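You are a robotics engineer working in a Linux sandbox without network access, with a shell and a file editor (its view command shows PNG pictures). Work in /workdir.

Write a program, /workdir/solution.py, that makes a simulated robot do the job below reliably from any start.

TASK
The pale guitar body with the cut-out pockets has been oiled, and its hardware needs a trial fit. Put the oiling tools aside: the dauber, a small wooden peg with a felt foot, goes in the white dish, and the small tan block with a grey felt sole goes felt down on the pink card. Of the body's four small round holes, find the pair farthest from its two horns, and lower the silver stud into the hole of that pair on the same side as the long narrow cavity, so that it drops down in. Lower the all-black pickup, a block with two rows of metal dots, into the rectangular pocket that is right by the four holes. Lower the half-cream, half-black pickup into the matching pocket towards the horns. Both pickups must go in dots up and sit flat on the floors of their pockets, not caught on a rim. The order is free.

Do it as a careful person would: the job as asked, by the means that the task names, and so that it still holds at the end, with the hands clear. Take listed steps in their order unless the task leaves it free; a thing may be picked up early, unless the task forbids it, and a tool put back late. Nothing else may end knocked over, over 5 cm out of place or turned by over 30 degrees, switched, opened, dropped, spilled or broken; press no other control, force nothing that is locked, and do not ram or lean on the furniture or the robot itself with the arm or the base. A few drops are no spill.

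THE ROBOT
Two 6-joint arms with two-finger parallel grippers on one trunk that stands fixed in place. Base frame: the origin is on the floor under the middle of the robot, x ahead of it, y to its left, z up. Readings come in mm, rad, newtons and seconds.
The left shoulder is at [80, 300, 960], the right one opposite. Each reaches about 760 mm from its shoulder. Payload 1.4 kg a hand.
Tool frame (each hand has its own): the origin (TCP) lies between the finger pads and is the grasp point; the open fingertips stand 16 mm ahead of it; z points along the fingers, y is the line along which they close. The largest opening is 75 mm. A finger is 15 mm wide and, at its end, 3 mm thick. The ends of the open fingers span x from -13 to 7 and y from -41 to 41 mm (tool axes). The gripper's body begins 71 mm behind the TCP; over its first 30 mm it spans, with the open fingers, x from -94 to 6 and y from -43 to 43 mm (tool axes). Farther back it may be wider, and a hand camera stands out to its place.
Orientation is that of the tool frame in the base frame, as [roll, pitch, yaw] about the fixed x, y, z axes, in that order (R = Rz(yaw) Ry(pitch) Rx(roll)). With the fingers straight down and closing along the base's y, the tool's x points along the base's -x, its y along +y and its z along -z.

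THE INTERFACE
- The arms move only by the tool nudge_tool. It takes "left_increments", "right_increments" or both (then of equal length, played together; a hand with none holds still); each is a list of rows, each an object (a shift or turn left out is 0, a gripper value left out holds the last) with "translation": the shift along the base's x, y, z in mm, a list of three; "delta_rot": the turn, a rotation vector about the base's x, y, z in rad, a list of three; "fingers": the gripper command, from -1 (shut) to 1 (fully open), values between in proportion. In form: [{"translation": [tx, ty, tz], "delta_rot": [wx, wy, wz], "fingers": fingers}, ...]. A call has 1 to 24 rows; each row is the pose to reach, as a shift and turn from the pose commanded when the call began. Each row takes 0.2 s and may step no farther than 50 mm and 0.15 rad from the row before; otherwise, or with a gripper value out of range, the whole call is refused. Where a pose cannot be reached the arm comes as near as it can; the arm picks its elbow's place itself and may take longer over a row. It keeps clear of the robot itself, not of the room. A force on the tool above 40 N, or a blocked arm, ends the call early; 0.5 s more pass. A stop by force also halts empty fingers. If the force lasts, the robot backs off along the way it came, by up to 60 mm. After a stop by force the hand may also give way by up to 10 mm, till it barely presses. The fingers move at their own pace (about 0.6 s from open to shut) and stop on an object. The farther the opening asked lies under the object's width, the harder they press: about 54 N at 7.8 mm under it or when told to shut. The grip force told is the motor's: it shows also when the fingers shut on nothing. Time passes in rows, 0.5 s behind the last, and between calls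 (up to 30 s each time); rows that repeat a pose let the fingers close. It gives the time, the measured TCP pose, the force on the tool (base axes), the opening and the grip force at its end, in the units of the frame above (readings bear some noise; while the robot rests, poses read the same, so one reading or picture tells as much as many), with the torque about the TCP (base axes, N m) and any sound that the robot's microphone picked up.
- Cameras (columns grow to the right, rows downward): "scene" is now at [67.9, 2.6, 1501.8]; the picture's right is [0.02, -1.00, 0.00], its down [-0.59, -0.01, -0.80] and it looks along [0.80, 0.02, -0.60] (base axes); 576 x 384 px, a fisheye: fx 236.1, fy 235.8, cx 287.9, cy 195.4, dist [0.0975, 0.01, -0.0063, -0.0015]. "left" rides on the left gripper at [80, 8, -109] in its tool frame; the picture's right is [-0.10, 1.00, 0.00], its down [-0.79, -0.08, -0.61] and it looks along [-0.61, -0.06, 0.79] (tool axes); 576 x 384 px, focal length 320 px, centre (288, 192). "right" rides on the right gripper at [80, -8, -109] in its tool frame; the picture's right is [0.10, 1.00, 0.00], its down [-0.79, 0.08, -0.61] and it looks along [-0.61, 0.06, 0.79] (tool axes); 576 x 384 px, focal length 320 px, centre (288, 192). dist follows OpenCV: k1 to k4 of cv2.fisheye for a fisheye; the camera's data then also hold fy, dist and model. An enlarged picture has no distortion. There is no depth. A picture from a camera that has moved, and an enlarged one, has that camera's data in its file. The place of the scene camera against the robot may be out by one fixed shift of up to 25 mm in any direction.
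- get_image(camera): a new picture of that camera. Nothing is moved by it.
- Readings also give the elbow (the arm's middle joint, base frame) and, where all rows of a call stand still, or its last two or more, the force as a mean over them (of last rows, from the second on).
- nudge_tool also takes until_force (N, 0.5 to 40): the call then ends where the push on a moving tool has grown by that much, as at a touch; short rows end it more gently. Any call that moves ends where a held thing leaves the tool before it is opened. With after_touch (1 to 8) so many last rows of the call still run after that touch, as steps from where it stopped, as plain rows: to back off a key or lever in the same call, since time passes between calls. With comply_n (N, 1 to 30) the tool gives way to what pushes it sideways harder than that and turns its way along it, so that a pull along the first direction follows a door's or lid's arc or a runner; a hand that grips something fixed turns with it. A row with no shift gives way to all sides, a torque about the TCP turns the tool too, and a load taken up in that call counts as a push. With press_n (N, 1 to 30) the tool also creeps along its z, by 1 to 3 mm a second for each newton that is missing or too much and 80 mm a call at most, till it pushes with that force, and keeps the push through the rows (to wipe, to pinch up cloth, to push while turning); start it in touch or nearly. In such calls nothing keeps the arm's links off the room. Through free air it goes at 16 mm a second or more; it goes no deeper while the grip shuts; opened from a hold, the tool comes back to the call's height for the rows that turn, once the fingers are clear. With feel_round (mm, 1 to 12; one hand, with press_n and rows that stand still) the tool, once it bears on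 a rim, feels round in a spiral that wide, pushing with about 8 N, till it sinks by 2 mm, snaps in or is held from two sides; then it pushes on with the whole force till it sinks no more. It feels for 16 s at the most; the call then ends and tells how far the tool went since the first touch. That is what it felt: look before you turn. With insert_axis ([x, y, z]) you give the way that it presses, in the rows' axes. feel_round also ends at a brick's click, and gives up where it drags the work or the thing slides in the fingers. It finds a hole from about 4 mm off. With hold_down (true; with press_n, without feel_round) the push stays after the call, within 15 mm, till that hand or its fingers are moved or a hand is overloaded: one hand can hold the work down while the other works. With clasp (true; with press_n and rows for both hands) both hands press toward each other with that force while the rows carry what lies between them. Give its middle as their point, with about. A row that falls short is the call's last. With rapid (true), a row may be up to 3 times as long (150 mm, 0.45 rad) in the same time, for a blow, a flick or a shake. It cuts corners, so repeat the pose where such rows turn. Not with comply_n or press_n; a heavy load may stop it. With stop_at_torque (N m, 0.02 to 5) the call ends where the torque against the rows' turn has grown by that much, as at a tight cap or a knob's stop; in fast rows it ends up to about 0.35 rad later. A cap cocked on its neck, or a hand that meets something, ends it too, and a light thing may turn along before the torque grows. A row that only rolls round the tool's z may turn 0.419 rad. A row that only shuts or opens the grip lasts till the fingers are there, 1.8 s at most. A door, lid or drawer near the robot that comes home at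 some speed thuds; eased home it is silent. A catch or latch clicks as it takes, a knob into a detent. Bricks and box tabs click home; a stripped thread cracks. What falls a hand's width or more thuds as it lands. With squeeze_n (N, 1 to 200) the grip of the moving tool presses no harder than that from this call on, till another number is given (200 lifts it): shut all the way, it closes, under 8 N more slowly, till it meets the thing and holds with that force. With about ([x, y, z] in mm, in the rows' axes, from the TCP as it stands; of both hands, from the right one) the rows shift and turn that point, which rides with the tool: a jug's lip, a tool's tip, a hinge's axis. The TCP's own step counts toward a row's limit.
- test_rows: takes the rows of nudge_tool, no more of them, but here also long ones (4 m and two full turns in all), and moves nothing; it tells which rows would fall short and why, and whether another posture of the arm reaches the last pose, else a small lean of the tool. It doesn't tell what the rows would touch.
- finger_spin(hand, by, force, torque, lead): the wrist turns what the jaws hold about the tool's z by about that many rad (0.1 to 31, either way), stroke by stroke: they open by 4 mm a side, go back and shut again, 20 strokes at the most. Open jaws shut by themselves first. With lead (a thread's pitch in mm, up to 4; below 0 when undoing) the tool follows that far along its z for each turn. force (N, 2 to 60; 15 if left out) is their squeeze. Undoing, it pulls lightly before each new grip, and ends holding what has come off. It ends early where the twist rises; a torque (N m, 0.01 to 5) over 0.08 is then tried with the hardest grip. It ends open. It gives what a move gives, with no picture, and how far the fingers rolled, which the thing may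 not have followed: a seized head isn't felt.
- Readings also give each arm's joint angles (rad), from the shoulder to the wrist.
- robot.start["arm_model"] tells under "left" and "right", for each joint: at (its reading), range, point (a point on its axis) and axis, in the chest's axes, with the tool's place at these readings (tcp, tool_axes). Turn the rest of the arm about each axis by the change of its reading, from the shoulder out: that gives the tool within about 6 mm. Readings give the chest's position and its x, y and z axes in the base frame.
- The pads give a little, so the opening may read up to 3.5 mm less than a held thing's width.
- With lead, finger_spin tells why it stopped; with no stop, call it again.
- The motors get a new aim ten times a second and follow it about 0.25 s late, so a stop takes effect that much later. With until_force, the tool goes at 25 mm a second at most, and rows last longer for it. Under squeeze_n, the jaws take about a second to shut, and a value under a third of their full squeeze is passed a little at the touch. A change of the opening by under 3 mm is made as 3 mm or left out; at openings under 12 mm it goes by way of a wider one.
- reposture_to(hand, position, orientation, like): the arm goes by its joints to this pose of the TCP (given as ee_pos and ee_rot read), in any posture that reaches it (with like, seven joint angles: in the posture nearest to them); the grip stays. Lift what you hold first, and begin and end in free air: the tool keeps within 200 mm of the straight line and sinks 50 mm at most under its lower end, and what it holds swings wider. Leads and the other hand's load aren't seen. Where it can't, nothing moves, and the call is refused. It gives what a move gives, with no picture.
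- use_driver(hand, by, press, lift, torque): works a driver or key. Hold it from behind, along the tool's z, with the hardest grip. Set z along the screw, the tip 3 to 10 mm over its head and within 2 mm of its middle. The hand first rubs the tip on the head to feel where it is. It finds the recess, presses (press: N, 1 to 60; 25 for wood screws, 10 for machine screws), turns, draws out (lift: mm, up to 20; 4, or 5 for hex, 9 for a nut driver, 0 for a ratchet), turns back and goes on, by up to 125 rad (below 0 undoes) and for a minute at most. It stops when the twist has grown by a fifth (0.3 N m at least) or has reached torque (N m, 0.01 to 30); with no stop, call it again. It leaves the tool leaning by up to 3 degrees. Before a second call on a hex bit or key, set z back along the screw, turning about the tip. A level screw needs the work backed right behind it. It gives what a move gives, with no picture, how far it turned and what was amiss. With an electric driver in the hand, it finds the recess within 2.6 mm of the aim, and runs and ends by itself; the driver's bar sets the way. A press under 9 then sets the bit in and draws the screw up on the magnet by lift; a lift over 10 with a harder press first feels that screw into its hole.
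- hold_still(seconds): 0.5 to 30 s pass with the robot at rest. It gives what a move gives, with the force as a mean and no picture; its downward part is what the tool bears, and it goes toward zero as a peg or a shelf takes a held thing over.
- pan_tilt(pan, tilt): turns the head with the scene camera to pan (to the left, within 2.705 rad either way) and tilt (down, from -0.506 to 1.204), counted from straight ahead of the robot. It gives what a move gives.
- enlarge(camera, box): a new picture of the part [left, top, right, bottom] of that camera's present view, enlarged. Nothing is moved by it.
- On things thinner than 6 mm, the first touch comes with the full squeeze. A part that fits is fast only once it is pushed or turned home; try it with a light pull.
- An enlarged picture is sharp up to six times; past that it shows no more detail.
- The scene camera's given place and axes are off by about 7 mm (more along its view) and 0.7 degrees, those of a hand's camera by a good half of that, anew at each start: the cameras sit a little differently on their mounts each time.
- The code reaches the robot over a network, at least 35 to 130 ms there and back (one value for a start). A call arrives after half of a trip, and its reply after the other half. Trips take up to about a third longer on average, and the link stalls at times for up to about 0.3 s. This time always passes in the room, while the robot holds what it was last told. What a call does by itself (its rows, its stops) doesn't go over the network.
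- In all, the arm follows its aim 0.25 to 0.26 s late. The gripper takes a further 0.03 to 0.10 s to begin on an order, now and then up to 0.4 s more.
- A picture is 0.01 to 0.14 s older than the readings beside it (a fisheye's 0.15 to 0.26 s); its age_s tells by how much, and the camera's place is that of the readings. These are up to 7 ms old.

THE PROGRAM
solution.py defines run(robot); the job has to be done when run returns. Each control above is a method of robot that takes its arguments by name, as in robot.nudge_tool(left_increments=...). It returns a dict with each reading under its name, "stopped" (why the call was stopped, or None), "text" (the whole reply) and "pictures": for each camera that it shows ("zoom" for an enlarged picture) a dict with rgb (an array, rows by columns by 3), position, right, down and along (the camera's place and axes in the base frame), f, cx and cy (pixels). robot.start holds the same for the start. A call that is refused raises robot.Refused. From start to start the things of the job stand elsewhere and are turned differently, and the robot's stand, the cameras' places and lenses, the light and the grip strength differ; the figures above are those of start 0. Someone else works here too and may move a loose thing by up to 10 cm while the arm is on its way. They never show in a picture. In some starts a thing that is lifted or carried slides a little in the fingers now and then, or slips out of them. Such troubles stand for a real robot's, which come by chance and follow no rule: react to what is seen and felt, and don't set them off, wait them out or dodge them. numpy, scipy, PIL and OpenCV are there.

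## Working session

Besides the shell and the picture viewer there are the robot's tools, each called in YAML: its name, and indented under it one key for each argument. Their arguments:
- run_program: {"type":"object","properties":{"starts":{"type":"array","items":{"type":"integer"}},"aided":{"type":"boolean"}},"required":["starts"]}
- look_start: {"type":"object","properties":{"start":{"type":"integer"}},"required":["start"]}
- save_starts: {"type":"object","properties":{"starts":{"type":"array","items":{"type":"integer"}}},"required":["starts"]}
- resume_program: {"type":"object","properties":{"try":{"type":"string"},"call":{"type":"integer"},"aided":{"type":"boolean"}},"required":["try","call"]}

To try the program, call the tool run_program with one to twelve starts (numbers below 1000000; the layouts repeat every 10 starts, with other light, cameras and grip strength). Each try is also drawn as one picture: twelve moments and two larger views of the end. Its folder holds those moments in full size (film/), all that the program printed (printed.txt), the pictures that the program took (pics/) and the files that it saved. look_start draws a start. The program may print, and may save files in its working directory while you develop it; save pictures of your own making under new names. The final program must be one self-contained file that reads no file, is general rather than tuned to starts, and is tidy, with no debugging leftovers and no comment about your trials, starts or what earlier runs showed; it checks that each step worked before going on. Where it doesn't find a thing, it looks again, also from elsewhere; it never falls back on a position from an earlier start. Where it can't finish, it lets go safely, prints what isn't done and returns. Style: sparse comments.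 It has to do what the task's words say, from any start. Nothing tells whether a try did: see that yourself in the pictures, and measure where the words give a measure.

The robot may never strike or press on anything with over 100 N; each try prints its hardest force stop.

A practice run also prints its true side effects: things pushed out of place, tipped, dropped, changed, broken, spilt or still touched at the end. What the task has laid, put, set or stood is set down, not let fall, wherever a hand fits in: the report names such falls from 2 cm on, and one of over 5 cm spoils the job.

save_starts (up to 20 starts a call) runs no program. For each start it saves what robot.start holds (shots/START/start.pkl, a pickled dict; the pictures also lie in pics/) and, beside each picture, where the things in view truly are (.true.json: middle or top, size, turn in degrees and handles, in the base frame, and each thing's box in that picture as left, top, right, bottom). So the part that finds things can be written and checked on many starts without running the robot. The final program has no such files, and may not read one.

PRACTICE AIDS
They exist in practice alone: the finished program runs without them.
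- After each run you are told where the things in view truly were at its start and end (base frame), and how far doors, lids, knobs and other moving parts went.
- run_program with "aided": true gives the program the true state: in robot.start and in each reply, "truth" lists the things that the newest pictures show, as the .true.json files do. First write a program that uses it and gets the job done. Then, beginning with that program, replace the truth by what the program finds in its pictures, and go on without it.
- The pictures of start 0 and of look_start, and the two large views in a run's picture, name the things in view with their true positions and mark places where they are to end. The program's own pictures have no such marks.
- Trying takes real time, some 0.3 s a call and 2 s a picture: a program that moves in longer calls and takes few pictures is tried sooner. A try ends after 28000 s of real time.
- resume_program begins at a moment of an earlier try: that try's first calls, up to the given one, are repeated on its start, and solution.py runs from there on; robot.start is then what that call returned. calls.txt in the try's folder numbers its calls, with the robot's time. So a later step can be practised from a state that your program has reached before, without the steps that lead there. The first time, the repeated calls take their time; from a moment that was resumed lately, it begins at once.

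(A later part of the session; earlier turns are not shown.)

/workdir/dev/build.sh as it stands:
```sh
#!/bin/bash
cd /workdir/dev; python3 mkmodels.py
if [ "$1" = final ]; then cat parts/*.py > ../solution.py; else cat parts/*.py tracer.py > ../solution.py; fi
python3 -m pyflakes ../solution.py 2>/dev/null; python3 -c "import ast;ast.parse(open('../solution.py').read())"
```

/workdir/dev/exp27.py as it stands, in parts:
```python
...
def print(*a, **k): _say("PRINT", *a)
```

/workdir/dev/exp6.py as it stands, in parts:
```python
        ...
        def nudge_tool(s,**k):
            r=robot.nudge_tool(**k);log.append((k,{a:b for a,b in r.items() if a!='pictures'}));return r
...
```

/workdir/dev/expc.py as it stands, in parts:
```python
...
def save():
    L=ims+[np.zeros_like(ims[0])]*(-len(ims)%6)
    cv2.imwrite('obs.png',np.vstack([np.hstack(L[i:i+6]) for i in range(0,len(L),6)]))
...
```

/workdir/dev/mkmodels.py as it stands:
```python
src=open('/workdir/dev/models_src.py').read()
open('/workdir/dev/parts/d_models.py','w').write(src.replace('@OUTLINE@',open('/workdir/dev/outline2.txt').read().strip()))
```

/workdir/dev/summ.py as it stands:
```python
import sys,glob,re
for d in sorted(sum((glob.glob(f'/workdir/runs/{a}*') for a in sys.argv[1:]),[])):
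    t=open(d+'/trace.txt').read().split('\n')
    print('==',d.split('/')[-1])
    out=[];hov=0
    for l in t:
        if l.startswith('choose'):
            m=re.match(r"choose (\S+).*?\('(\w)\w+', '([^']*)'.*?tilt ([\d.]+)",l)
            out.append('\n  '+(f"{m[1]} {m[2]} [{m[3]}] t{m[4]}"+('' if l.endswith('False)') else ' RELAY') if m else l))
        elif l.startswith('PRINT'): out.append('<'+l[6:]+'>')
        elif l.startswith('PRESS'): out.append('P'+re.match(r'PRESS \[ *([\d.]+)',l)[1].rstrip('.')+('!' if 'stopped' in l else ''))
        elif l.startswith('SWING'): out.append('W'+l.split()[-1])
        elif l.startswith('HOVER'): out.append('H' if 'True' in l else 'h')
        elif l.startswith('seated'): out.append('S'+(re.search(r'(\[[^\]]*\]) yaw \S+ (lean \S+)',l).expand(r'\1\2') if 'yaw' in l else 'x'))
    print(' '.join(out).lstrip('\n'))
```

```bash
cd /workdir/runs; for d in $(ls -d 0[3-6]*); do if [ -f $d/trace.txt ]; then n=$(grep -B1 "^take ok" $d/trace.txt | grep -E "gap (6[0-9]|5[5-9])\." | sed -E 's/.*gap ([0-9.]+).*room ([0-9.-]+) .*tilt ([0-9.]+).*/\1:\2:\3/' | tr '\n' ' '); [ -n "$n" ] && echo $d $n "|" $(grep -E "slipped|left the tool" $d/trace.txt | grep PRINT | cut -c1-60 | tr '\n' ';'); fi; done
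```

```text
037_start30 59.1:0.57:37.5 66.4:1.02:40.2 |
037_start31 58.9:0.60:30.2 66.3:0.59:39.8 |
037_start32 59.0:0.76:29.7 |
037_start33 59.0:0.59:32.4 |
037_start34 59.1:0.58:37.7 |
037_start35 59.0:0.57:32.3 |
038_start36 59.0:0.53:39.9 66.7:0.67:52.2 |
038_start37 59.1:0.61:30.1 |
038_start38 59.0:0.88:30.2 |
038_start39 58.9:0.67:30.1 66.3:1.00:37.2 |
038_start42 59.0:0.78:29.8 |
038_start45 59.2:0.58:32.6 66.3:0.77:42.4 |
039_start40 59.0:0.56:37.5 66.0:0.98:45.1 |
039_start41 59.1:0.58:29.9 |
039_start43 59.2:0.59:32.5 |
039_start44 59.0:0.58:37.3 |
039_start46 59.1:0.52:40.2 66.3:0.47:47.5 |
039_start47 59.0:0.63:30.1 |
039_start48 59.1:0.88:30.1 |
039_start49 58.9:0.52:32.4 66.1:0.94:40.4 |
039_start50 59.0:0.56:37.0 66.4:0.98:44.9 |
039_start51 59.0:0.60:29.8 |
039_start53 59.0:0.73:30.0 | PRINT the right arm was stopped: stopped in row 4 (right han;PRINT the cream and black pickup slipped out of the fingers;
039_start54 59.1:0.57:37.4 |
040_start44 59.0:0.58:37.3 |
040_start48 59.1:0.87:30.1 |
040_start51 59.0:0.58:29.8 |
040_start52 59.2:0.78:30.1 |
040_start55 59.2:0.50:37.9 | PRINT the right arm was stopped: stopped in row 4 (right han;PRINT the cream and black pickup slipped out of the fingers;
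040_start56 59.1:0.53:40.4 59.2:0.46:39.9 66.3:0.47:47.4 |
040_start57 59.1:0.61:29.9 |
040_start60 59.1:0.57:37.5 |
041_start58 59.0:0.86:30.1 |
041_start59 59.1:0.65:29.8 |
041_start61 59.0:0.57:30.0 |
041_start62 59.0:0.78:30.2 |
041_start63 59.0:0.60:32.4 | PRINT the right arm was stopped: stopped in row 4 (right han;PRINT the cream and black pickup slipped out of the fingers;
041_start64 59.2:0.49:35.3 |
041_start65 59.1:0.58:32.7 |
041_start66 59.4:0.49:42.5 66.4:0.48:47.5 |
042_start67 59.0:0.61:30.0 |
042_start68 59.2:0.86:29.5 |
042_start69 59.0:0.64:29.7 |
042_start70 59.0:0.57:37.4 |
042_start71 59.0:0.59:30.3 |
042_start72 59.1:0.76:29.7 |
042_start73 58.9:0.57:32.4 |
042_start74 59.2:0.58:37.9 |
043_start75 59.3:0.56:32.0 |
043_start76 59.1:0.53:39.8 66.3:0.47:46.8 |
043_start77 59.2:0.62:30.2 |
043_start78 58.9:0.87:29.8 |
043_start79 59.1:0.65:29.7 |
043_start80 59.2:0.57:37.6 |
043_start81 59.0:0.51:32.7 |
043_start82 59.2:0.78:30.1 |
048_start83 59.1:0.61:32.7 |
048_start84 59.0:0.58:37.6 |
048_start85 59.0:0.57:32.9 |
048_start86 58.9:0.52:39.6 66.3:0.46:47.3 |
048_start87 59.0:0.61:30.0 |
048_start88 59.1:0.88:30.0 | PRINT the right arm was stopped: stopped in row 4 (right han;PRINT the cream and black pickup slipped out of the fingers;
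048_start89 59.1:0.64:29.6 |
048_start90 59.2:0.56:37.1 | PRINT the right arm was stopped: stopped in row 6 (right han;PRINT the cream and black pickup slipped out of the fingers;PRINT the right arm was stopped: stopped in row 4 (right han;PRINT the cream and black pickup slipped out of the fingers;
049_start86 66.0:0.46:47.4 |
052_start83 59.1:0.60:32.6 |
052_start86 59.2:0.52:39.9 66.0:0.46:47.5 |
052_start87 59.0:0.61:29.9 |
052_start89 59.1:0.66:30.0 |
055_start200 59.2:0.55:37.5 | PRINT the dauber slipped out of the fingers;PRINT the felt block slipped out of the fingers;PRINT the black pickup slipped out of the fingers;PRINT the stud slipped out of the fingers;
056_start201 59.0:0.59:30.0 | PRINT the dauber slipped out of the fingers;PRINT the felt block slipped out of the fingers;PRINT the cream and black pickup slipped out of the fingers;PRINT the black pickup slipped out of the fingers;PRINT the stud slipped out of the fingers;
056_start202 59.0:0.77:29.9 | PRINT the dauber slipped out of the fingers;PRINT the felt block slipped out of the fingers;PRINT the black pickup slipped out of the fingers;PRINT the stud slipped out of the fingers;
056_start203 59.1:0.60:32.4 | PRINT the dauber slipped out of the fingers;PRINT the felt block slipped out of the fingers;PRINT the cream and black pickup slipped out of the fingers;PRINT the stud slipped out of the fingers;
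056_start205 59.0:0.58:32.7 | PRINT the dauber slipped out of the fingers;PRINT the felt block slipped out of the fingers;PRINT the black pickup slipped out of the fingers;PRINT the stud slipped out of the fingers;
056_start206 59.1:0.53:40.2 66.3:0.49:47.5 | PRINT the dauber slipped out of the fingers;PRINT the felt block slipped out of the fingers;PRINT the cream and black pickup slipped out of the fingers;PRINT the black pickup slipped out of the fingers;PRINT the stud slipped out of the fingers;
056_start208 58.9:0.88:30.1 | PRINT the dauber slipped out of the fingers;PRINT the felt block slipped out of the fingers;PRINT the black pickup slipped out of the fingers;PRINT the stud slipped out of the fingers;
058_start201 59.0:0.57:32.7 59.5:0.86:47.7 59.0:0.40:30.7 59.0:0.56:37.5 66.2:0.60:44.7 66.5:0.70:14.8 66.2:0.62:14.9 66.2:0.68:30.0 | PRINT the felt block slipped out of the fingers;PRINT the cream and black pickup slipped out of the fingers;PRINT the black pickup slipped out of the fingers;
059_start200 59.2:0.55:37.4 59.2:0.65:27.3 66.3:0.33:40.4 66.3:0.60:5.3 66.1:0.64:30.1 | PRINT the felt block slipped out of the fingers;PRINT the cream and black pickup slipped out of the fingers;PRINT the black pickup slipped out of the fingers;
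059_start203 59.1:0.60:32.6 59.6:1.08:30.1 66.5:0.67:41.0 66.5:0.53:48.3 66.5:0.61:15.2 66.0:0.73:37.8 | PRINT the felt block slipped out of the fingers;PRINT the cream and black pickup slipped out of the fingers;PRINT the black pickup slipped out of the fingers;
059_start207 59.0:0.58:30.0 59.0:0.89:29.8 66.2:0.67:14.4 66.2:0.63:31.7 | PRINT the felt block slipped out of the fingers;PRINT the cream and black pickup slipped out of the fingers;PRINT the black pickup slipped out of the fingers;
059_start208 58.9:0.87:29.9 58.9:1.08:29.8 | PRINT the felt block slipped out of the fingers;PRINT the cream and black pickup slipped out of the fingers;PRINT the black pickup slipped out of the fingers;
060_start201 63.0:0.56:26.4 63.0:0.53:31.7 63.0:0.60:30.3 63.0:0.81:39.0 62.8:0.58:30.7 59.0:0.59:29.9 | PRINT the dauber slipped out of the fingers;PRINT the stud slipped out of the fingers;
060_start203 63.0:0.49:15.9 62.8:0.54:29.0 62.8:0.60:16.6 59.1:0.60:32.4 | PRINT the dauber slipped out of the fingers;PRINT the stud slipped out of the fingers;
060_start206 58.9:0.54:39.9 65.8:0.49:47.6 | PRINT the dauber slipped out of the fingers;PRINT the stud slipped out of the fingers;
060_start207 59.0:0.59:29.9 | PRINT the dauber slipped out of the fingers;PRINT the stud slipped out of the fingers;
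061_start202 59.0:0.78:30.1 | PRINT the dauber slipped out of the fingers;PRINT the stud slipped out of the fingers;
062_start201 59.0:0.59:30.2 59.0:0.56:37.4 | PRINT the felt block slipped out of the fingers;PRINT the cream and black pickup slipped out of the fingers;PRINT the black pickup slipped out of the fingers;PRINT the left arm was stopped: stopped in row 2 (left hand);
062_start204 59.0:0.59:37.5 66.4:0.70:12.1 66.2:0.53:10.2 | PRINT the felt block slipped out of the fingers;PRINT the cream and black pickup slipped out of the fingers;PRINT the black pickup slipped out of the fingers;
062_start207 59.0:0.61:30.1 59.0:0.37:17.5 | PRINT the felt block slipped out of the fingers;PRINT the cream and black pickup slipped out of the fingers;PRINT the black pickup slipped out of the fingers;
063_start201 59.0:0.58:29.9 59.0:0.99:29.8 | PRINT the felt block slipped out of the fingers;PRINT the cream and black pickup slipped out of the fingers;PRINT the black pickup slipped out of the fingers;
063_start204 59.2:0.57:37.0 66.2:1.18:29.8 | PRINT the felt block slipped out of the fingers;PRINT the cream and black pickup slipped out of the fingers;PRINT the black pickup slipped out of the fingers;
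063_start208 58.9:0.86:29.7 59.3:1.16:30.3 66.3:0.59:22.4 | PRINT the felt block slipped out of the fingers;PRINT the cream and black pickup slipped out of the fingers;PRINT the black pickup slipped out of the fingers;
```

```bash
cd /workdir/dev; ./build.sh; wc -l ../solution.py; cat s2.sh; ls ../runs/066_start106 ../runs/066_start106/pics | head -40
```

```text
1822 ../solution.py
python3 summ.py "$@" | sed 's/  */ /g; s/ slipped out of the fingers/ SLIP/g; s/<DROP> <the [a-z ]*SLIP>/DROP/; s/ roll [-0-9.]*//g' | cut -c1-330 | uniq -c | sed 's/^ *1 //'
../runs/066_start106:
calls.txt
film
film.png
pics
printed.txt
solution.py

../runs/066_start106/pics:
000_left.json
000_left.png
000_right.json
000_right.png
000_scene.json
000_scene.png
008_scene.json
008_scene.png
009_zoom.json
009_zoom.png
010_zoom.json
010_zoom.png
011_zoom.json
011_zoom.png
012_zoom.json
012_zoom.png
013_zoom.json
013_zoom.png
014_zoom.json
014_zoom.png
015_zoom.json
015_zoom.png
017_zoom.json
017_zoom.png
018_zoom.json
018_zoom.png
019_zoom.json
019_zoom.png
021_zoom.json
021_zoom.png
022_zoom.json
```

run_program:
  starts: [106]

```text
start 106: the program ran to its end; ended at 568 s after 420 calls; force stops 0; side effects: none; picture: runs/067_start106/film.png
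truly, at the start (base frame, mm): lower tailpiece hole top [572.0, -22.0, 916.0], turned -15.0 degrees; felt oil dauber middle [614.0, -213.0, 943.0], turned -90.0 degrees; felt waxing block middle [580.0, 90.0, 958.0], turned -90.0 degrees; build card middle [633.0, 349.0, 901.0], turned 88.0 degrees; black pickup middle [686.0, 230.0, 910.0], turned -19.0 degrees; bridge pickup pocket top [613.0, -105.0, 924.0], turned -90.0 degrees; neck pickup pocket top [614.0, -203.0, 924.0], turned -90.0 degrees; tool drawer middle [650.0, 320.0, 740.0], slid to 0.0 (shut 0.0, open 360.0); hardware drawer middle [650.0, -460.0, 740.0], slid to 0.0 (shut 0.0, open 360.0); guitar body middle [619.0, -106.0, 921.0], turned -90.0 degrees; clamp drawer middle [650.0, -70.0, 740.0], slid to 0.0 (shut 0.0, open 360.0); drilled stud holder middle [755.0, -450.0, 911.0], turned -108.0 degrees; wooden mallet middle [762.0, 455.0, 930.0], turned 88.0 degrees
truly, at the end (base frame, mm): bridge stud middle [572.0, -22.0, 934.0], turned -63.0 degrees; lower tailpiece hole top [572.0, -22.0, 916.0], turned -15.0 degrees; felt oil dauber middle [637.0, -382.0, 936.0], turned -107.0 degrees; white oil dish middle [636.0, -383.0, 918.0], turned -77.0 degrees; felt waxing block middle [635.0, 349.0, 918.0], turned -92.0 degrees; build card middle [634.0, 349.0, 901.0], turned 88.0 degrees; black pickup middle [615.0, -106.0, 934.0], turned -89.0 degrees; bridge pickup pocket top [613.0, -105.0, 924.0], turned -90.0 degrees; cream striped pickup middle [616.0, -205.0, 934.0], turned -89.0 degrees; neck pickup pocket top [614.0, -203.0, 924.0], turned -90.0 degrees
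truly, parts that move: tool drawer slides from 0 (shut) to 360 (open) mm: 0 at the start, 0 to 0 on the way, 0 at the end; hardware drawer slides from 0 (shut) to 360 (open) mm: 0 at the start, 0 to 0 on the way, 0 at the end; clamp drawer slides from 0 (shut) to 360 (open) mm: 0 at the start, 0 to 0 on the way, 0 at the end; maple board middle fret slides from 0 (shut) to 2 (open) mm: 0 at the start, 0 to 0 on the way, 0 at the end; rosewood board middle fret slides from 0 (shut) to 2 (open) mm: 0 at the start, 0 to 0 on the way, 0 at the end; bench scale tare button slides from 0 (shut) to 2 (open) mm: -0 at the start, -0 to -0 on the way, -0 at the end
Everything is in place.
```

```bash
cd /workdir/runs/067_start106; n=$(grep -n "choose black" trace.txt | head -1 | cut -d: -f1); sed -n "$n,$((n+42))p" trace.txt | cut -c1-230; sed -n 170,195p calls.txt | tr '\n' ';'
```

```text
choose black pickup ('left', '0.7 0.7', '[ 65.2 337.9 -18.9] head -19.6 tilt 47.5 roll 0.0', '[-48.2  95.5  23.1] head -50.9 tilt 47.5 roll 0.0', '[-44.3  90.7   0. ] yaw 39.1 lean 0.0')
    send l 24 t 225.4 miss [-0.9 -1.6  0.8] gap 74.9 F [-9.0, -0.2, -3.1] room 0.68 [  1.8 439.8  57.8] head -7.3 tilt 45.2 roll -1.2  
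    send l 5 t 227.1 miss [ 0.2 -0.6  1.2] gap 74.9 F [-5.5, 0.7, -0.5] room 0.51 [ 41.9 346.9  38.2] head -19.4 tilt 48.0 roll -0.4  
  guitar True #72 share 0.93 hits 108 moved(cam) [ 0.8 -1.8 -1.2] [-0.2 -0.   0.2] tool [ 42.7 345.6  39. ] head -19.4 tilt 47.7 roll -0.6
  thing black pickup #73 share 0.86 hits 900 moved(cam) [-2.1  0.2  2.2] [ 0.1 -0.  -0. ] [ 71.8 333.3 -42. ] yaw 70.4 lean 0.0 True 
    send l 4 t 229.5 miss [-1.  -0.3  1.4] gap 74.9 F [-5.2, 0.5, 0.6] room 0.53 [ 52.9 339.8  11.7] head -19.7 tilt 47.8 roll -0.2  
    send l 4 t 231.0 miss [ 1.9 -0.5 -1.3] gap 74.9 F [-13.9, 2.0, -3.1] room 0.50 [ 57.9 338.3   3.5] head -19.6 tilt 47.4 roll 0.1  
  thing black pickup #74 share 0.93 hits 991 moved(cam) [-0. -0.  0.] [ 0.2 -0.3  0. ] [ 71.9 333.2 -42. ] yaw 70.1 lean 0.0 True 
    send l 4 t 232.8 miss [-0.1 -0.   2.4] gap 74.9 F [-9.2, 0.5, -0.1] room 0.49 [ 64.3 335.8 -12.5] head -19.8 tilt 47.5 roll -0.0  
  thing black pickup #75 share 0.94 hits 671 moved(cam) [-0.2  0.1  0.3] [ 0.  -0.2 -0. ] [ 71.9 333.1 -42. ] yaw 69.9 lean 0.0 True 
    send l 4 t 234.6 miss [ 0.7 -0.9 -1.6] gap 74.9 F [-7.7, 0.5, -1.0] room 0.49 [ 66.4 334.4 -19.2] head -20.4 tilt 47.6 roll -0.1  
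    send l 2 t 236.3 miss [ 0.3 -0.1  0.3] gap 66.0 F [-1.0, 0.5, 0.4] room 0.49 [ 66.7 334.3 -18.9] head -20.6 tilt 47.6 roll 0.1  
take ok
    send l 4 t 237.9 miss [-4.2 -0.2 -6.6] gap 66.0 F [-12.9, 1.8, -4.1] room 0.25 [ 62.4 334.2  46.7] head -20.5 tilt 48.3 roll 0.3  
    send l 4 t 239.4 miss [ 0.7  1.4 -5.8] gap 66.0 F [-9.1, 0.3, -4.5] room 0.20 [ 66.2 333.9  46.1] head -20.8 tilt 48.3 roll 0.4  
    send l 4 t 240.9 miss [ -2.7   0.2 -14. ] gap 66.0 F [-9.3, -0.4, -5.4] room 0.27 [ 63.6 333.2  37.8] head -20.4 tilt 48.0 roll 0.0  
    send l 13 t 244.1 miss [-0.9 -0.2 -0.3] gap 66.0 F [10.4, -5.3, 1.5] room 0.45 [-52.2 103.7  52.9] head -50.9 tilt 47.2 roll -0.9  
    send l 4 t 245.6 miss [-0.6  0.7  1.6] gap 66.0 F [8.9, -3.0, 1.4] room 0.52 [-53.4 102.   42.4] head -51.2 tilt 47.5 roll -0.3  
  held #76 share 0.91 hits 271 moved(cam) [-0.5 -1.6 -0.3] [-0.  -0.1 -0.4] [-50.5  97.9  20.3] yaw 39.6 lean 0.7 pad in thing [ 0.1 -1.2 18.5] 
  guitar True #77 share 0.90 hits 418 moved(cam) [-0.4  3.2  3.2] [-0.3  0.1  0.1] tool [-54.7 105.1  40.2] head -51.2 tilt 47.2 roll -0.4
LOOK black  along -12.85 across -0.43 over 18.02 rot [-0.5  0.5  0.4] elev 17 slide [ 0.  -0.1 -1.  -0.1 -0.4 -0.6]
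    send l 4 t 248.2 miss [-1.   0.2  3.1] gap 66.0 F [-5.6, 4.4, -1.9] room 0.50 [-49.7  96.9  33.7] head -51.6 tilt 47.5 roll 0.4  
    send l 4 t 249.6 miss [-1.   0.7  1.4] gap 66.0 F [-5.8, 3.7, -4.0] room 0.49 [-48.7  95.8  30.7] head -51.8 tilt 47.4 roll 0.3  
    send l 4 t 251.1 miss [ 1.7 -1.   2.1] gap 66.0 F [1.6, -1.2, 1.8] room 0.52 [-45.4  93.6  22.7] head -51.7 tilt 47.9 roll 0.6  
    send l 4 t 252.5 miss [ 1.1 -0.8  2.2] gap 66.0 F [0.7, 0.5, -0.5] room 0.50 [-46.1  93.8  22.8] head -51.7 tilt 47.4 roll 0.3  
set_down ok
    send l 2 t 253.7 miss [ 0.1  0.  -0.1] gap 74.9 F [-1.3, 1.9, -0.7] room 0.50 [-46.   93.8  22.7] head -51.7 tilt 47.4 roll 0.3  
    send l 4 t 255.2 miss [4.7 0.1 5.6] gap 74.9 F [7.3, -4.3, 1.9] room 0.45 [-49.6  99.8  53.3] head -52.0 tilt 48.4 roll 0.6  
put ok
    send l 4 t 256.7 miss [-0.3 -1.4  0.4] gap 74.9 F [-3.4, 2.0, -5.4] room 0.36 [-63.9 116.  103.7] head -52.1 tilt 48.8 roll 0.5  
    send l 24 t 262.1 miss [-1.5 -0.3  3.7] gap 74.9 F [1.4, 0.8, 0.0] room 0.83 [-139.8  542.8  139.5] head 12.6 tilt 39.3 roll -1.8  
    send l 14 t 265.5 miss [-1.5 -0.1  2.9] gap 74.9 F [2.4, 2.8, 3.2] room 0.92 [-309.4  664.3  160.6] head 50.5 tilt 34.1 roll -2.7  
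survey #78 share 1.00 hits 1322 moved(cam) [ 0.  0. -0.] [ 0. -0. -0.] [635.7 -95.9 942. ] 
inspect dauber #79 share 0.97 hits 98 moved(cam) [-0.  0. -0.] [-0.  0. -0.] [  14.8 -275.9  -38.5] yaw -17.5 lean 0.0
inspect felt block #80 share 0.97 hits 165 moved(cam) [-0.  0. -0.] [-0.  -0.1 -0.1] [ 22.7 455.9 -40.1] yaw 87.6 lean 0.0
inspect cream and black pickup #81 share 0.94 hits 239 moved(cam) [-0. -0.  0.] [-0. -0. -0.] [ -6.2 -97.4 -16.4] yaw 0.1 lean 0.8
inspect black pickup #82 share 0.95 hits 313 moved(cam) [-1.4 -1.   0.9] [-0.  -0.1 -0.1] [-42.9  92.1   0. ] yaw 39.2 lean 0.0
inspect stud #83 share 0.85 hits 64 moved(cam) [-0. -0.  0.] [-0.  0. -0.] [ -22.  -193.4  -42. ] yaw -0.9 lean 0.0
inspect white dish #84 share 0.91 hits 176 moved(cam) [ 0. -0.  0.] [-0. -0.  0.] [  13.1 -276.7  -42.1] yaw -0.9 lean 0.0
inspect pink card #85 share 1.00 hits 221 moved(cam) [-0.  0.  0.] [-0. -0. -0.] [ 21.4 455.7 -42.1] yaw 87.5 lean 0.0
choose black pickup ('right', '0.1 0.1', '[-47.4  88.4  23.6] head 39.2 tilt 42.5 roll 0.0', '[-11.2   1.2  17.6] head 0.5 tilt 42.5 roll 0.0', False)
    send r 24 t 276.3 miss [0.4 2.  1.4] gap 51.6 F [-4.9, -2.2, -3.8] room 0.70 [ -69.3 -164.5  107.2] head 9.3 tilt 39.6 roll -0.6  
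    send r 12 t 279.4 miss [-1.9 -0.7 -0.1] gap 51.6 F [-10.0, -5.2, -4.7] room 0.43 [-64.9  73.1  80. ] head 39.0 tilt 42.5 roll -0.3  
170 227.2 s get_image;171 227.4 s enlarge;172 229.5 s nudge_tool;173 231.0 s nudge_tool;174 231.1 s enlarge;175 232.8 s nudge_tool;176 232.9 s enlarge;177 234.6 s nudge_tool;178 236.3 s nudge_tool;179 237.9 s nudge_tool;180 239.4 s nudge_tool;181 240.9 s nudge_tool;182 244.1 s nudge_tool;183 245.6 s nudge_tool;184 245.7 s get_image;185 245.8 s enlarge;186 248.2 s nudge_tool;187 249.6 s nudge_tool;188 251.1 s nudge_tool;189 252.5 s nudge_tool;190 253.7 s nudge_tool;191 255.2 s nudge_tool;192 256.7 s nudge_tool;193 262.1 s nudge_tool;194 265.5 s nudge_tool;195 266.6 s pan_tilt;
```

```bash
cd /workdir/dev; cat > exp28.py <<'EOF'
import numpy as np
def show(tag, r):
    print(tag, r["time_s"], r["left_ee_pos"], r["left_ee_rot"], r["left_contact_force"], r["left_finger_gap"], r["left_gripper_force"], r.get("stopped"))
    t = r.get("truth")
    if t:
        if isinstance(t, dict): t = sum((v if isinstance(v, list) else [v] for v in t.values()), [])
        print([x for x in t if x["name"] == "black pickup"])
def run(robot):
    show("start", robot.start)
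    r = robot.get_image(camera="left"); show("img", r)
    robot.enlarge(camera="left", box=[96, 110, 480, 366])
    r = robot.nudge_tool(left_increments=[{"fingers": -1}] * 2); show("closed", r)
    r = robot.get_image(camera="left"); show("img", r)
    robot.enlarge(camera="left", box=[96, 110, 480, 366])
    r = robot.nudge_tool(left_increments=[{"translation": [0, 0, 5 * k]} for k in (1, 2, 3)]); show("lift", r)
    r = robot.get_image(camera="left"); show("img", r)
    robot.enlarge(camera="left", box=[96, 110, 480, 366])
EOF
cp exp28.py ../solution.py
```

```text
(no output)
```

resume_program:
  try: "066_start106"
  call: 186
  aided: true

```text
start 106: the program crashed; ended at 238 s after 1 calls; force stops 0; side effects: none; picture: runs/068_start106/film.png
truly, at the start (base frame, mm): lower tailpiece hole top [572.0, -22.0, 916.0], turned -15.0 degrees; felt oil dauber middle [614.0, -213.0, 943.0], turned -90.0 degrees; felt waxing block middle [580.0, 90.0, 958.0], turned -90.0 degrees; build card middle [633.0, 349.0, 901.0], turned 88.0 degrees; black pickup middle [686.0, 230.0, 910.0], turned -19.0 degrees; bridge pickup pocket top [613.0, -105.0, 924.0], turned -90.0 degrees; neck pickup pocket top [614.0, -203.0, 924.0], turned -90.0 degrees; tool drawer middle [650.0, 320.0, 740.0], slid to 0.0 (shut 0.0, open 360.0); hardware drawer middle [650.0, -460.0, 740.0], slid to 0.0 (shut 0.0, open 360.0); guitar body middle [619.0, -106.0, 921.0], turned -90.0 degrees; clamp drawer middle [650.0, -70.0, 740.0], slid to 0.0 (shut 0.0, open 360.0); drilled stud holder middle [755.0, -450.0, 911.0], turned -108.0 degrees; wooden mallet middle [762.0, 455.0, 930.0], turned 88.0 degrees
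truly, at the end (base frame, mm): lower tailpiece hole top [572.0, -22.0, 916.0], turned -15.0 degrees; felt oil dauber middle [637.0, -384.0, 936.0], turned -107.0 degrees; white oil dish middle [636.0, -383.0, 918.0], turned -77.0 degrees; felt waxing block middle [635.0, 349.0, 918.0], turned -92.0 degrees; build card middle [635.0, 349.0, 901.0], turned 88.0 degrees; black pickup middle [686.0, 230.0, 910.0], turned -19.0 degrees; bridge pickup pocket top [613.0, -105.0, 924.0], turned -90.0 degrees; cream striped pickup middle [617.0, -203.0, 934.0], turned -89.0 degrees; neck pickup pocket top [614.0, -203.0, 924.0], turned -90.0 degrees; wood paring middle [795.0, 244.0, 901.0], turned -20.0 degrees; tool drawer middle [650.0, 320.0, 740.0], slid to 0.0 (shut 0.0, open 360.0); scrap tin middle [875.0, 310.0, 930.0], turned -90.0 degrees; fretboard oil bottle middle [935.0, 175.0, 964.0], turned -125.0 degrees; lid middle [935.0, 175.0, 1023.0], turned -125.0 degrees; black pickup bobbin middle [930.0, 80.0, 906.0], turned -55.0 degrees; guitar body middle [619.0, -106.0, 921.0], turned -90.0 degrees
truly, parts that move: tool drawer slides from 0 (shut) to 360 (open) mm: 0 at the start, 0 to 0 on the way, 0 at the end; hardware drawer slides from 0 (shut) to 360 (open) mm: 0 at the start, 0 to 0 on the way, 0 at the end; clamp drawer slides from 0 (shut) to 360 (open) mm: 0 at the start, 0 to 0 on the way, 0 at the end
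start 238.1 [682.3, 232.8, 927.2] [3.019, 0.85, 2.665] [4.9, 0.6, 1.7] 74.9 0.0 None
[{'name': 'black pickup', 'centre': [686.0, 230.0, 910.0], 'size': [34.0, 67.0, 20.0], 'yaw': -19.0, 'tilt': 0, 'foot_top_z': [900.0, 919.0]}]
Traceback (most recent call last):
  File "solution.py", line 10, in run
    r = robot.get_image(camera="left"); show("img", r)
                                        ~~~~^^^^^^^^^^
  File "solution.py", line 3, in show
    print(tag, r["time_s"], r["left_ee_pos"], r["left_ee_rot"], r["left_contact_force"], r["left_finger_gap"], r["left_gripper_force"], r.get("stopped"))
               ~^^^^^^^^^^
KeyError: 'time_s'
```

```bash
cd /workdir/dev; sed -i 's/    print(tag, r\["time_s"\].*/    print(tag, *[r.get(k) for k in ("time_s", "left_ee_pos", "left_ee_rot", "left_contact_force", "left_finger_gap", "left_gripper_force", "stopped")])/' exp28.py; cp exp28.py ../solution.py; cat ../runs/066_start106/pics/17[3-9]_*.json | head -c 1500; ls ../runs/066_start106/pics | grep -E "^1[6-9]"
```

```text
{"position": [482.1, -215.0, 1001.4], "right": [-0.1104, 0.9929, -0.0437], "down": [0.202, 0.0655, 0.9772], "along": [0.9732, 0.099, -0.2078], "f": 320.5, "cx": 288.0, "cy": 192.0, "age_s": 0.02}{"position": [482.1, -215.0, 1001.4], "right": [-0.1104, 0.9929, -0.0437], "down": [0.202, 0.0655, 0.9772], "along": [0.9732, 0.099, -0.2077], "f": 874.9, "cx": 273.0, "cy": 328.5, "age_s": 0.04}{"position": [478.4, -214.9, 1029.5], "right": [-0.11, 0.9931, -0.0415], "down": [0.1755, 0.0605, 0.9826], "along": [0.9783, 0.1008, -0.1809], "f": 641.0, "cx": 258.0, "cy": 384.0, "age_s": 0.046}{"position": [478.4, -214.9, 1029.5], "right": [-0.11, 0.9931, -0.0415], "down": [0.1755, 0.0605, 0.9826], "along": [0.9783, 0.1008, -0.1808], "f": 320.5, "cx": 288.0, "cy": 192.0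, "age_s": 0.033}160_right.json
160_right.png
161_zoom.json
161_zoom.png
163_right.json
163_right.png
164_zoom.json
164_zoom.png
166_right.json
166_right.png
167_zoom.json
167_zoom.png
170_right.json
170_right.png
171_zoom.json
171_zoom.png
173_right.json
173_right.png
174_zoom.json
174_zoom.png
177_zoom.json
177_zoom.png
178_right.json
178_right.png
184_scene.json
184_scene.png
185_zoom.json
185_zoom.png
186_zoom.json
186_zoom.png
187_zoom.json
187_zoom.png
188_zoom.json
188_zoom.png
189_zoom.json
189_zoom.png
190_zoom.json
190_zoom.png
191_zoom.json
191_zoom.png
192_zoom.json
192_zoom.png
193_zoom.json
193_zoom.png
194_zoom.json
194_zoom.png
195_zoom.json
195_zoom.png
199_left.json
199_left.png
```

resume_program:
  try: "066_start106"
  call: 186
  aided: true

```text
start 106: the program ran to its end; ended at 242 s after 8 calls; force stops 0; side effects: bridge pickup is still touched; picture: runs/069_start106/film.png
truly, at the start (base frame, mm): lower tailpiece hole top [572.0, -22.0, 916.0], turned -15.0 degrees; felt oil dauber middle [614.0, -213.0, 943.0], turned -90.0 degrees; felt waxing block middle [580.0, 90.0, 958.0], turned -90.0 degrees; build card middle [633.0, 349.0, 901.0], turned 88.0 degrees; black pickup middle [686.0, 230.0, 910.0], turned -19.0 degrees; bridge pickup pocket top [613.0, -105.0, 924.0], turned -90.0 degrees; neck pickup pocket top [614.0, -203.0, 924.0], turned -90.0 degrees; tool drawer middle [650.0, 320.0, 740.0], slid to 0.0 (shut 0.0, open 360.0); hardware drawer middle [650.0, -460.0, 740.0], slid to 0.0 (shut 0.0, open 360.0); guitar body middle [619.0, -106.0, 921.0], turned -90.0 degrees; clamp drawer middle [650.0, -70.0, 740.0], slid to 0.0 (shut 0.0, open 360.0); drilled stud holder middle [755.0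, -450.0, 911.0], turned -108.0 degrees; wooden mallet middle [762.0, 455.0, 930.0], turned 88.0 degrees
truly, at the end (base frame, mm): lower tailpiece hole top [572.0, -22.0, 916.0], turned -15.0 degrees; felt oil dauber middle [637.0, -384.0, 936.0], turned -107.0 degrees; white oil dish middle [636.0, -383.0, 918.0], turned -77.0 degrees; felt waxing block middle [635.0, 349.0, 918.0], turned -92.0 degrees; build card middle [635.0, 349.0, 901.0], turned 88.0 degrees; black pickup middle [681.0, 231.0, 914.0], turned -19.0 degrees; bridge pickup pocket top [613.0, -105.0, 924.0], turned -90.0 degrees; cream striped pickup middle [617.0, -203.0, 934.0], turned -89.0 degrees; neck pickup pocket top [614.0, -203.0, 924.0], turned -90.0 degrees; tool drawer middle [650.0, 320.0, 740.0], slid to 0.0 (shut 0.0, open 360.0); scrap tin middle [875.0, 310.0, 930.0], turned -90.0 degrees; wood paring middle [885.0, 89.0, 901.0], turned -40.0 degrees; fretboard oil bottle middle [935.0, 175.0, 964.0], turned -125.0 degrees; lid middle [935.0, 175.0, 1023.0], turned -125.0 degrees; guitar body middle [619.0, -106.0, 921.0], turned -90.0 degrees; black pickup bobbin middle [930.0, 80.0, 906.0], turned -55.0 degrees
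truly, parts that move: tool drawer slides from 0 (shut) to 360 (open) mm: 0 at the start, 0 to 0 on the way, 0 at the end; hardware drawer slides from 0 (shut) to 360 (open) mm: 0 at the start, 0 to 0 on the way, 0 at the end; clamp drawer slides from 0 (shut) to 360 (open) mm: 0 at the start, 0 to 0 on the way, 0 at the end
start 238.1 [682.3, 232.8, 927.2] [3.019, 0.85, 2.665] [4.9, 0.6, 1.7] 74.9 0.0 None
[{'name': 'black pickup', 'centre': [686.0, 230.0, 910.0], 'size': [34.0, 67.0, 20.0], 'yaw': -19.0, 'tilt': 0, 'foot_top_z': [900.0, 919.0]}]
img None None None None None None None
[{'name': 'black pickup', 'centre': [686.0, 230.0, 910.0], 'size': [34.0, 67.0, 20.0], 'yaw': -19.0, 'tilt': 0, 'foot_top_z': [900.0, 919.0]}]
closed 240.1 [682.3, 232.5, 927.2] [3.019, 0.85, 2.667] [2.0, -0.6, -0.2] 66.2 58.8 None
[{'name': 'black pickup', 'centre': [686.0, 231.0, 910.0], 'size': [34.0, 67.0, 20.0], 'yaw': -19.0, 'tilt': 0, 'foot_top_z': [900.0, 920.0]}]
img None None None None None None None
[{'name': 'black pickup', 'centre': [686.0, 231.0, 910.0], 'size': [34.0, 67.0, 20.0], 'yaw': -19.0, 'tilt': 0, 'foot_top_z': [900.0, 920.0]}]
lift 241.5 [677.6, 232.9, 931.3] [3.033, 0.829, 2.676] [-5.6, 0.7, -2.4] 66.2 59.2 None
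[{'name': 'black pickup', 'centre': [681.0, 231.0, 914.0], 'size': [34.0, 67.0, 20.0], 'yaw': -19.0, 'tilt': 1, 'foot_top_z': [903.0, 924.0]}]
img None None None None None None None
[{'name': 'black pickup', 'centre': [681.0, 231.0, 914.0], 'size': [34.0, 67.0, 20.0], 'yaw': -19.0, 'tilt': 1, 'foot_top_z': [903.0, 924.0]}]
```

```bash
cd /workdir/runs/069_start106; ls pics; python3 -c "
from PIL import Image
import glob
fs=sorted(glob.glob('pics/*zoom.png'))
ims=[Image.open(f).convert('RGB') for f in fs]
W=sum(i.width for i in ims); m=Image.new('RGB',(W,ims[0].height))
x=0
for i in ims: m.paste(i,(x,0)); x+=i.width
m.save('/workdir/m.png')"
```

```text
217_left.json
217_left.png
218_zoom.json
218_zoom.png
220_left.json
220_left.png
221_zoom.json
221_zoom.png
223_left.json
223_left.png
224_zoom.json
224_zoom.png
```

View /workdir/m.png

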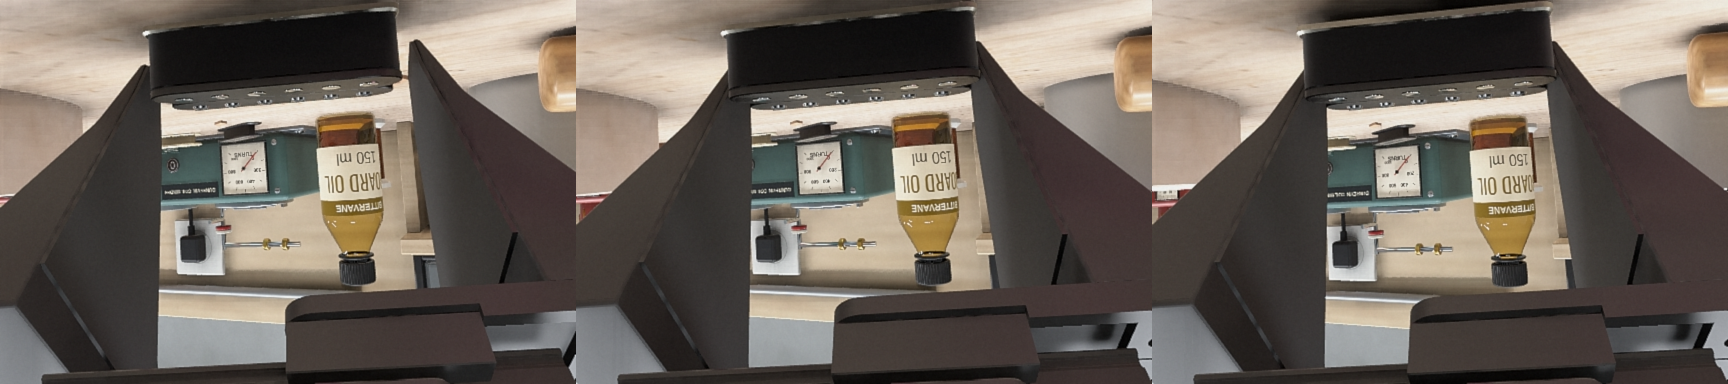

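```bash
cd /workdir/dev; cat > exp29.py <<'EOF'
def show(tag, r):
    print(tag, *[r.get(k) for k in ("time_s", "left_ee_pos", "left_ee_rot", "left_contact_force", "left_finger_gap", "left_gripper_force", "stopped")])
    t = r.get("truth")
    if t:
        if isinstance(t, dict): t = sum((v if isinstance(v, list) else [v] for v in t.values()), [])
        print([x for x in t if x["name"] == "black pickup"])
def run(robot):
    show("start", robot.start)
    show("img", robot.enlarge(camera="left", box=[96, 110, 480, 366]))
EOF
cp exp29.py ../solution.py; cat drop.py exp26.py; cat t50.py off.py
```

```text
# ======== experiment: let things fall while they are carried
_rng = [None]; _drops = Counter(); _pending = [None]; _fell = []
DROPS = 1
NAMES = {"dauber": "felt oil dauber", "felt block": "felt waxing block", "cream and black pickup": "cream striped pickup", "black pickup": "black pickup", "stud": "bridge stud"}
WHICH = set(NAMES)
_cross = Job.cross
def cross(self, arm, goal, gap=None):
    if _rng[0] is None: _rng[0] = np.random.default_rng(int(abs(self.world.guitar[:3, 3].sum()) * 1000))
    th = arm.held
    if th and th.name in WHICH and _drops[th] < DROPS and not getattr(self, "_out", 0):
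        _drops[th] += 1
        _pending[0] = (arm.tool[:3, 3].copy(), _rng[0].uniform(0.05, 0.95) * np.linalg.norm((goal - arm.tool)[:2, 3]))
    try: return _cross(self, arm, goal, gap)
    finally: _pending[0] = None
Job.cross = cross
_send = Arm.send
def send(self, poses, gap=None):
    if _pending[0] is not None and self.held:
        at, far = _pending[0]
        k = next((k for k, T in enumerate(poses) if np.linalg.norm(self.corrected(T)[:2, 3] - at[:2]) > far), None)
        if k is not None:
            _pending[0] = None
            poses = poses[:k + 2]
            aims, self.slack = self.aims(poses)
            rows = [{"translation": t[:3].tolist(), "delta_rot": t[3:].tolist()} for t in (twist_between(self.reading, a) for a in aims)]
            for r in rows[max(k - 1, 0):]: r["fingers"] = float(min((self.gap + 5) / 37.5 - 1, 1))
            self.state = self.robot.nudge_tool(**{self.side + "_increments": rows})
            _fell.append((self.held, self.tool))
            self.command(self.reading, [self.reading] * 2); self.command(self.reading, [self.reading] * 2, 0)
            raise Failed("DROP")
    return _send(self, poses, gap)
Arm.send = send
def _true(job, th):
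    t = job.robot.get_image(camera="scene").get("truth") or []
    if isinstance(t, dict): t = t["things"]
    return next((x for x in t if x["name"] == NAMES[th.name]), None)
WHICH = {"felt block", "cream and black pickup", "black pickup"}
_init = Job.__init__
def init(self, robot):
    _init(self, robot); self.order.remove(self.stud)
Job.__init__ = init
_choose = Job.choose
def choose(self, th):
    if th.astray or _drops[th]:
        t = _true(self, th)
        m = apply(th.T, th.shape.middle) - self.world.guitar[:3, 3] * [1, 1, 0]
        g = self.robot.get_image(camera="scene").get("truth") or []
        g = next((x for x in (g["things"] if isinstance(g, dict) else g) if x["name"] == "guitar body"), None)
        if t and g: _say("PRINT TRUE", th.name[:6], "tilt", t["tilt"], "est %.0f" % (lean_of(th.T) / DEG), "err", m + np.array(g["centre"]) * [1, 1, 0] - t["centre"])
        _print(th.name[:5], t and t["tilt"], end="; ")
    return _choose(self, th)
Job.choose = choose
def print(*a, **k): _say("PRINT", *a)
from t42 import *
FIRST=[k for k,f in enumerate(F) if f.endswith('_0.pkl')]
def job(k):
    d,w,th=setup(k);w.plan=th.plan
    J=Job.__new__(Job);J.world=w;J.arms=[A('left'),A('right')];J.dauber,J.block,J.cream,J.black,J.stud,J.dish,J.card=w.things
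    J.seats={J.cream:NECK_POCKET,J.black:BRIDGE_POCKET,J.stud:STUD_HOLE};J.holders={J.dauber:J.dish,J.block:J.card};J.setbacks=Counter()
    for a in J.arms: a.error[:2]=-np.array(d['off'])*-1
    th.astray=False
    return J
def one(seed):
    cv2.setNumThreads(1);rng=np.random.default_rng(seed);j=job(FIRST[seed%len(FIRST)]);w=j.world
    th=[j.cream,j.black,j.block][seed//len(FIRST)%3]
    j.dauber.T=j.goal(j.dauber)
    def erase(t):
        m=w.plan.cover([apply(inv(w.plan.told)@t.T,t.shape.points)],8);w.plan.tint[m>0]=0
    if th is not j.block: j.block.T=j.goal(j.block)
    if th is j.black: erase(j.cream);j.cream.T=j.goal(j.cream)
    erase(th);g=w.guitar[:3,3]
    xr,yr={j.cream:((-130,40),(-330,-30)),j.black:((-130,60),(60,420)),j.block:((-130,40),(100,480))}[th]
    while True:
        T=pose((g[0]+rng.uniform(*xr),g[1]+rng.uniform(*yr),0),rng.uniform(0,7)*UP);h=w.heights(3,but=th)
        p=apply(T,box(np.linspace(-1,1,9),np.linspace(-1,1,5),[0])*th.shape.points.max(0));z=h[w.cell(p)]
        if z.max()==BENCH or (z.max()==TOP and (z==TOP).mean()>.8): th.T=raised(T,z.max());break
    line='%d g%s %s at %s yaw %.0f:'%(seed,g[:2].round(),th.name[:5],(th.T[:3,3]-g).round(),bearing(th.T[:,0])/DEG%180);bad=False;worst=0;t0=time.time()
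    for hop in range(5):
        try:
            pick,seq=j.choose(th);place,spot=seq.args if seq.func.__name__=='put' else (None,None)
            if seq.func.__name__=='drag': spot=pose(seq.args[1])@th.T;line+=' DRAG'
        except Failed as e:
            line+=' FAIL picks %s'%sorted({(k[0][0],g_.width) for k,g_ in grips(w,w.heights(2,but=th),j.arms,th,th.T).items()});bad=True;break
        line+=' %s%d[%.1f %.1f]'%(pick.arm.side[0],pick.width,pick.cost,place.cost if place else 0)
        worst=max(worst,pick.cost,place.cost if place else 0)
        if spot is None: break
        line+='>%s'%(spot[:3,3]-g).round();th.T=spot
    else: line+=' LOOP';bad=True
    return bad,worst,line+' %.0fs'%(time.time()-t0)
if __name__=='__main__':
    R_=mp.Pool(2).map(one,eval(sys.argv[1]),1)
    print('bad',sum(r[0] for r in R_),'of',len(R_))
    for r in sorted(R_,key=lambda r:(-r[0],-r[1]))[:int(sys.argv[2])]: print(r[2])
from t42 import *
def offline(run,snap=-1,tile=-1):
    RR='/workdir/runs/'+run
    d=pickle.load(open(sorted(glob.glob(RR+'/snap_*.pkl'))[snap],'rb'))
    J=Job.__new__(Job);w=J.world=World(None);w.guitar,w.eye_errors[0.0]=d['guitar'],d['eye_error'];T={t.name:t for t in w.things}
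    for n,x in d['things'].items(): T[n].T=x
    Z=sorted(glob.glob(RR+'/pics/*zoom.json'));F_=[json.load(open(f)) for f in Z]
    tiles=[k for k in range(len(Z)-3) if all(F_[k+i]['position'][2]>1400 and F_[k+i]['f']<900 for i in range(4)) and abs(F_[k]['along'][1])<0.1]
    k=tiles[tile];t=[View(load(Z[k+i][:-5]+'.png')) for i in range(4)];w.plan=w.plan_view(t,t[0].told@w.eye_error)
    J.arms=[A('left'),A('right')];J.dauber,J.block,J.cream,J.black,J.stud,J.dish,J.card=w.things
    J.seats={J.cream:NECK_POCKET,J.black:BRIDGE_POCKET,J.stud:STUD_HOLE};J.holders={J.dauber:J.dish,J.block:J.card};J.setbacks=Counter()
    for a in J.arms: a.error[:3]=d['args'][0][2]['error'][:3]
    return J
def tell(J,th):
    try:
        p,s=J.choose(th);return '%s %s w%.0f cost %.1f %s'%(s.func.__name__,p.arm.side,p.width,p.cost,desc(p.tool,p.arm))
    except Failed as e: return str(e)
```

resume_program:
  try: "066_start106"
  call: 188
  aided: true

```text
start 106: the program ran to its end; ended at 242 s after 1 calls; force stops 0; side effects: bridge pickup is still touched; picture: runs/070_start106/film.png
truly, at the start (base frame, mm): lower tailpiece hole top [572.0, -22.0, 916.0], turned -15.0 degrees; felt oil dauber middle [614.0, -213.0, 943.0], turned -90.0 degrees; felt waxing block middle [580.0, 90.0, 958.0], turned -90.0 degrees; build card middle [633.0, 349.0, 901.0], turned 88.0 degrees; black pickup middle [686.0, 230.0, 910.0], turned -19.0 degrees; bridge pickup pocket top [613.0, -105.0, 924.0], turned -90.0 degrees; neck pickup pocket top [614.0, -203.0, 924.0], turned -90.0 degrees; tool drawer middle [650.0, 320.0, 740.0], slid to 0.0 (shut 0.0, open 360.0); hardware drawer middle [650.0, -460.0, 740.0], slid to 0.0 (shut 0.0, open 360.0); guitar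 body middle [619.0, -106.0, 921.0], turned -90.0 degrees; clamp drawer middle [650.0, -70.0, 740.0], slid to 0.0 (shut 0.0, open 360.0); drilled stud holder middle [755.0, -450.0, 911.0], turned -108.0 degrees; wooden mallet middle [762.0, 455.0, 930.0], turned 88.0 degrees
truly, at the end (base frame, mm): lower tailpiece hole top [572.0, -22.0, 916.0], turned -15.0 degrees; felt oil dauber middle [637.0, -384.0, 936.0], turned -107.0 degrees; white oil dish middle [636.0, -383.0, 918.0], turned -77.0 degrees; felt waxing block middle [635.0, 349.0, 918.0], turned -92.0 degrees; build card middle [635.0, 349.0, 901.0], turned 88.0 degrees; black pickup middle [683.0, 231.0, 975.0], turned -19.0 degrees; bridge pickup pocket top [613.0, -105.0, 924.0], turned -90.0 degrees; cream striped pickup middle [617.0, -203.0, 934.0], turned -89.0 degrees; neck pickup pocket top [614.0, -203.0, 924.0], turned -90.0 degrees; wood paring middle [795.0, 244.0, 901.0], turned -20.0 degrees; scrap tin middle [875.0, 310.0, 930.0], turned -90.0 degrees; tool drawer middle [650.0, 320.0, 740.0], slid to 0.0 (shut 0.0, open 360.0); fretboard oil bottle middle [935.0, 175.0, 964.0], turned -125.0 degrees; lid middle [935.0, 175.0, 1023.0], turned -125.0 degrees; guitar body middle [619.0, -106.0, 921.0], turned -90.0 degrees; black pickup bobbin middle [930.0, 80.0, 906.0], turned -55.0 degrees
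truly, parts that move: tool drawer slides from 0 (shut) to 360 (open) mm: 0 at the start, 0 to 0 on the way, 0 at the end; hardware drawer slides from 0 (shut) to 360 (open) mm: 0 at the start, 0 to 0 on the way, 0 at the end; clamp drawer slides from 0 (shut) to 360 (open) mm: 0 at the start, 0 to 0 on the way, 0 at the end
start 241.5 [678.6, 232.4, 992.4] [3.012, 0.861, 2.66] [-14.1, 2.1, -4.7] 66.2 58.8 None
[{'name': 'black pickup', 'centre': [683.0, 231.0, 976.0], 'size': [34.0, 67.0, 20.0], 'yaw': -19.0, 'tilt': 1, 'foot_top_z': [966.0, 986.0]}]
img None None None None None None None
[{'name': 'black pickup', 'centre': [683.0, 231.0, 975.0], 'size': [34.0, 67.0, 20.0], 'yaw': -19.0, 'tilt': 1, 'foot_top_z': [965.0, 985.0]}]
```

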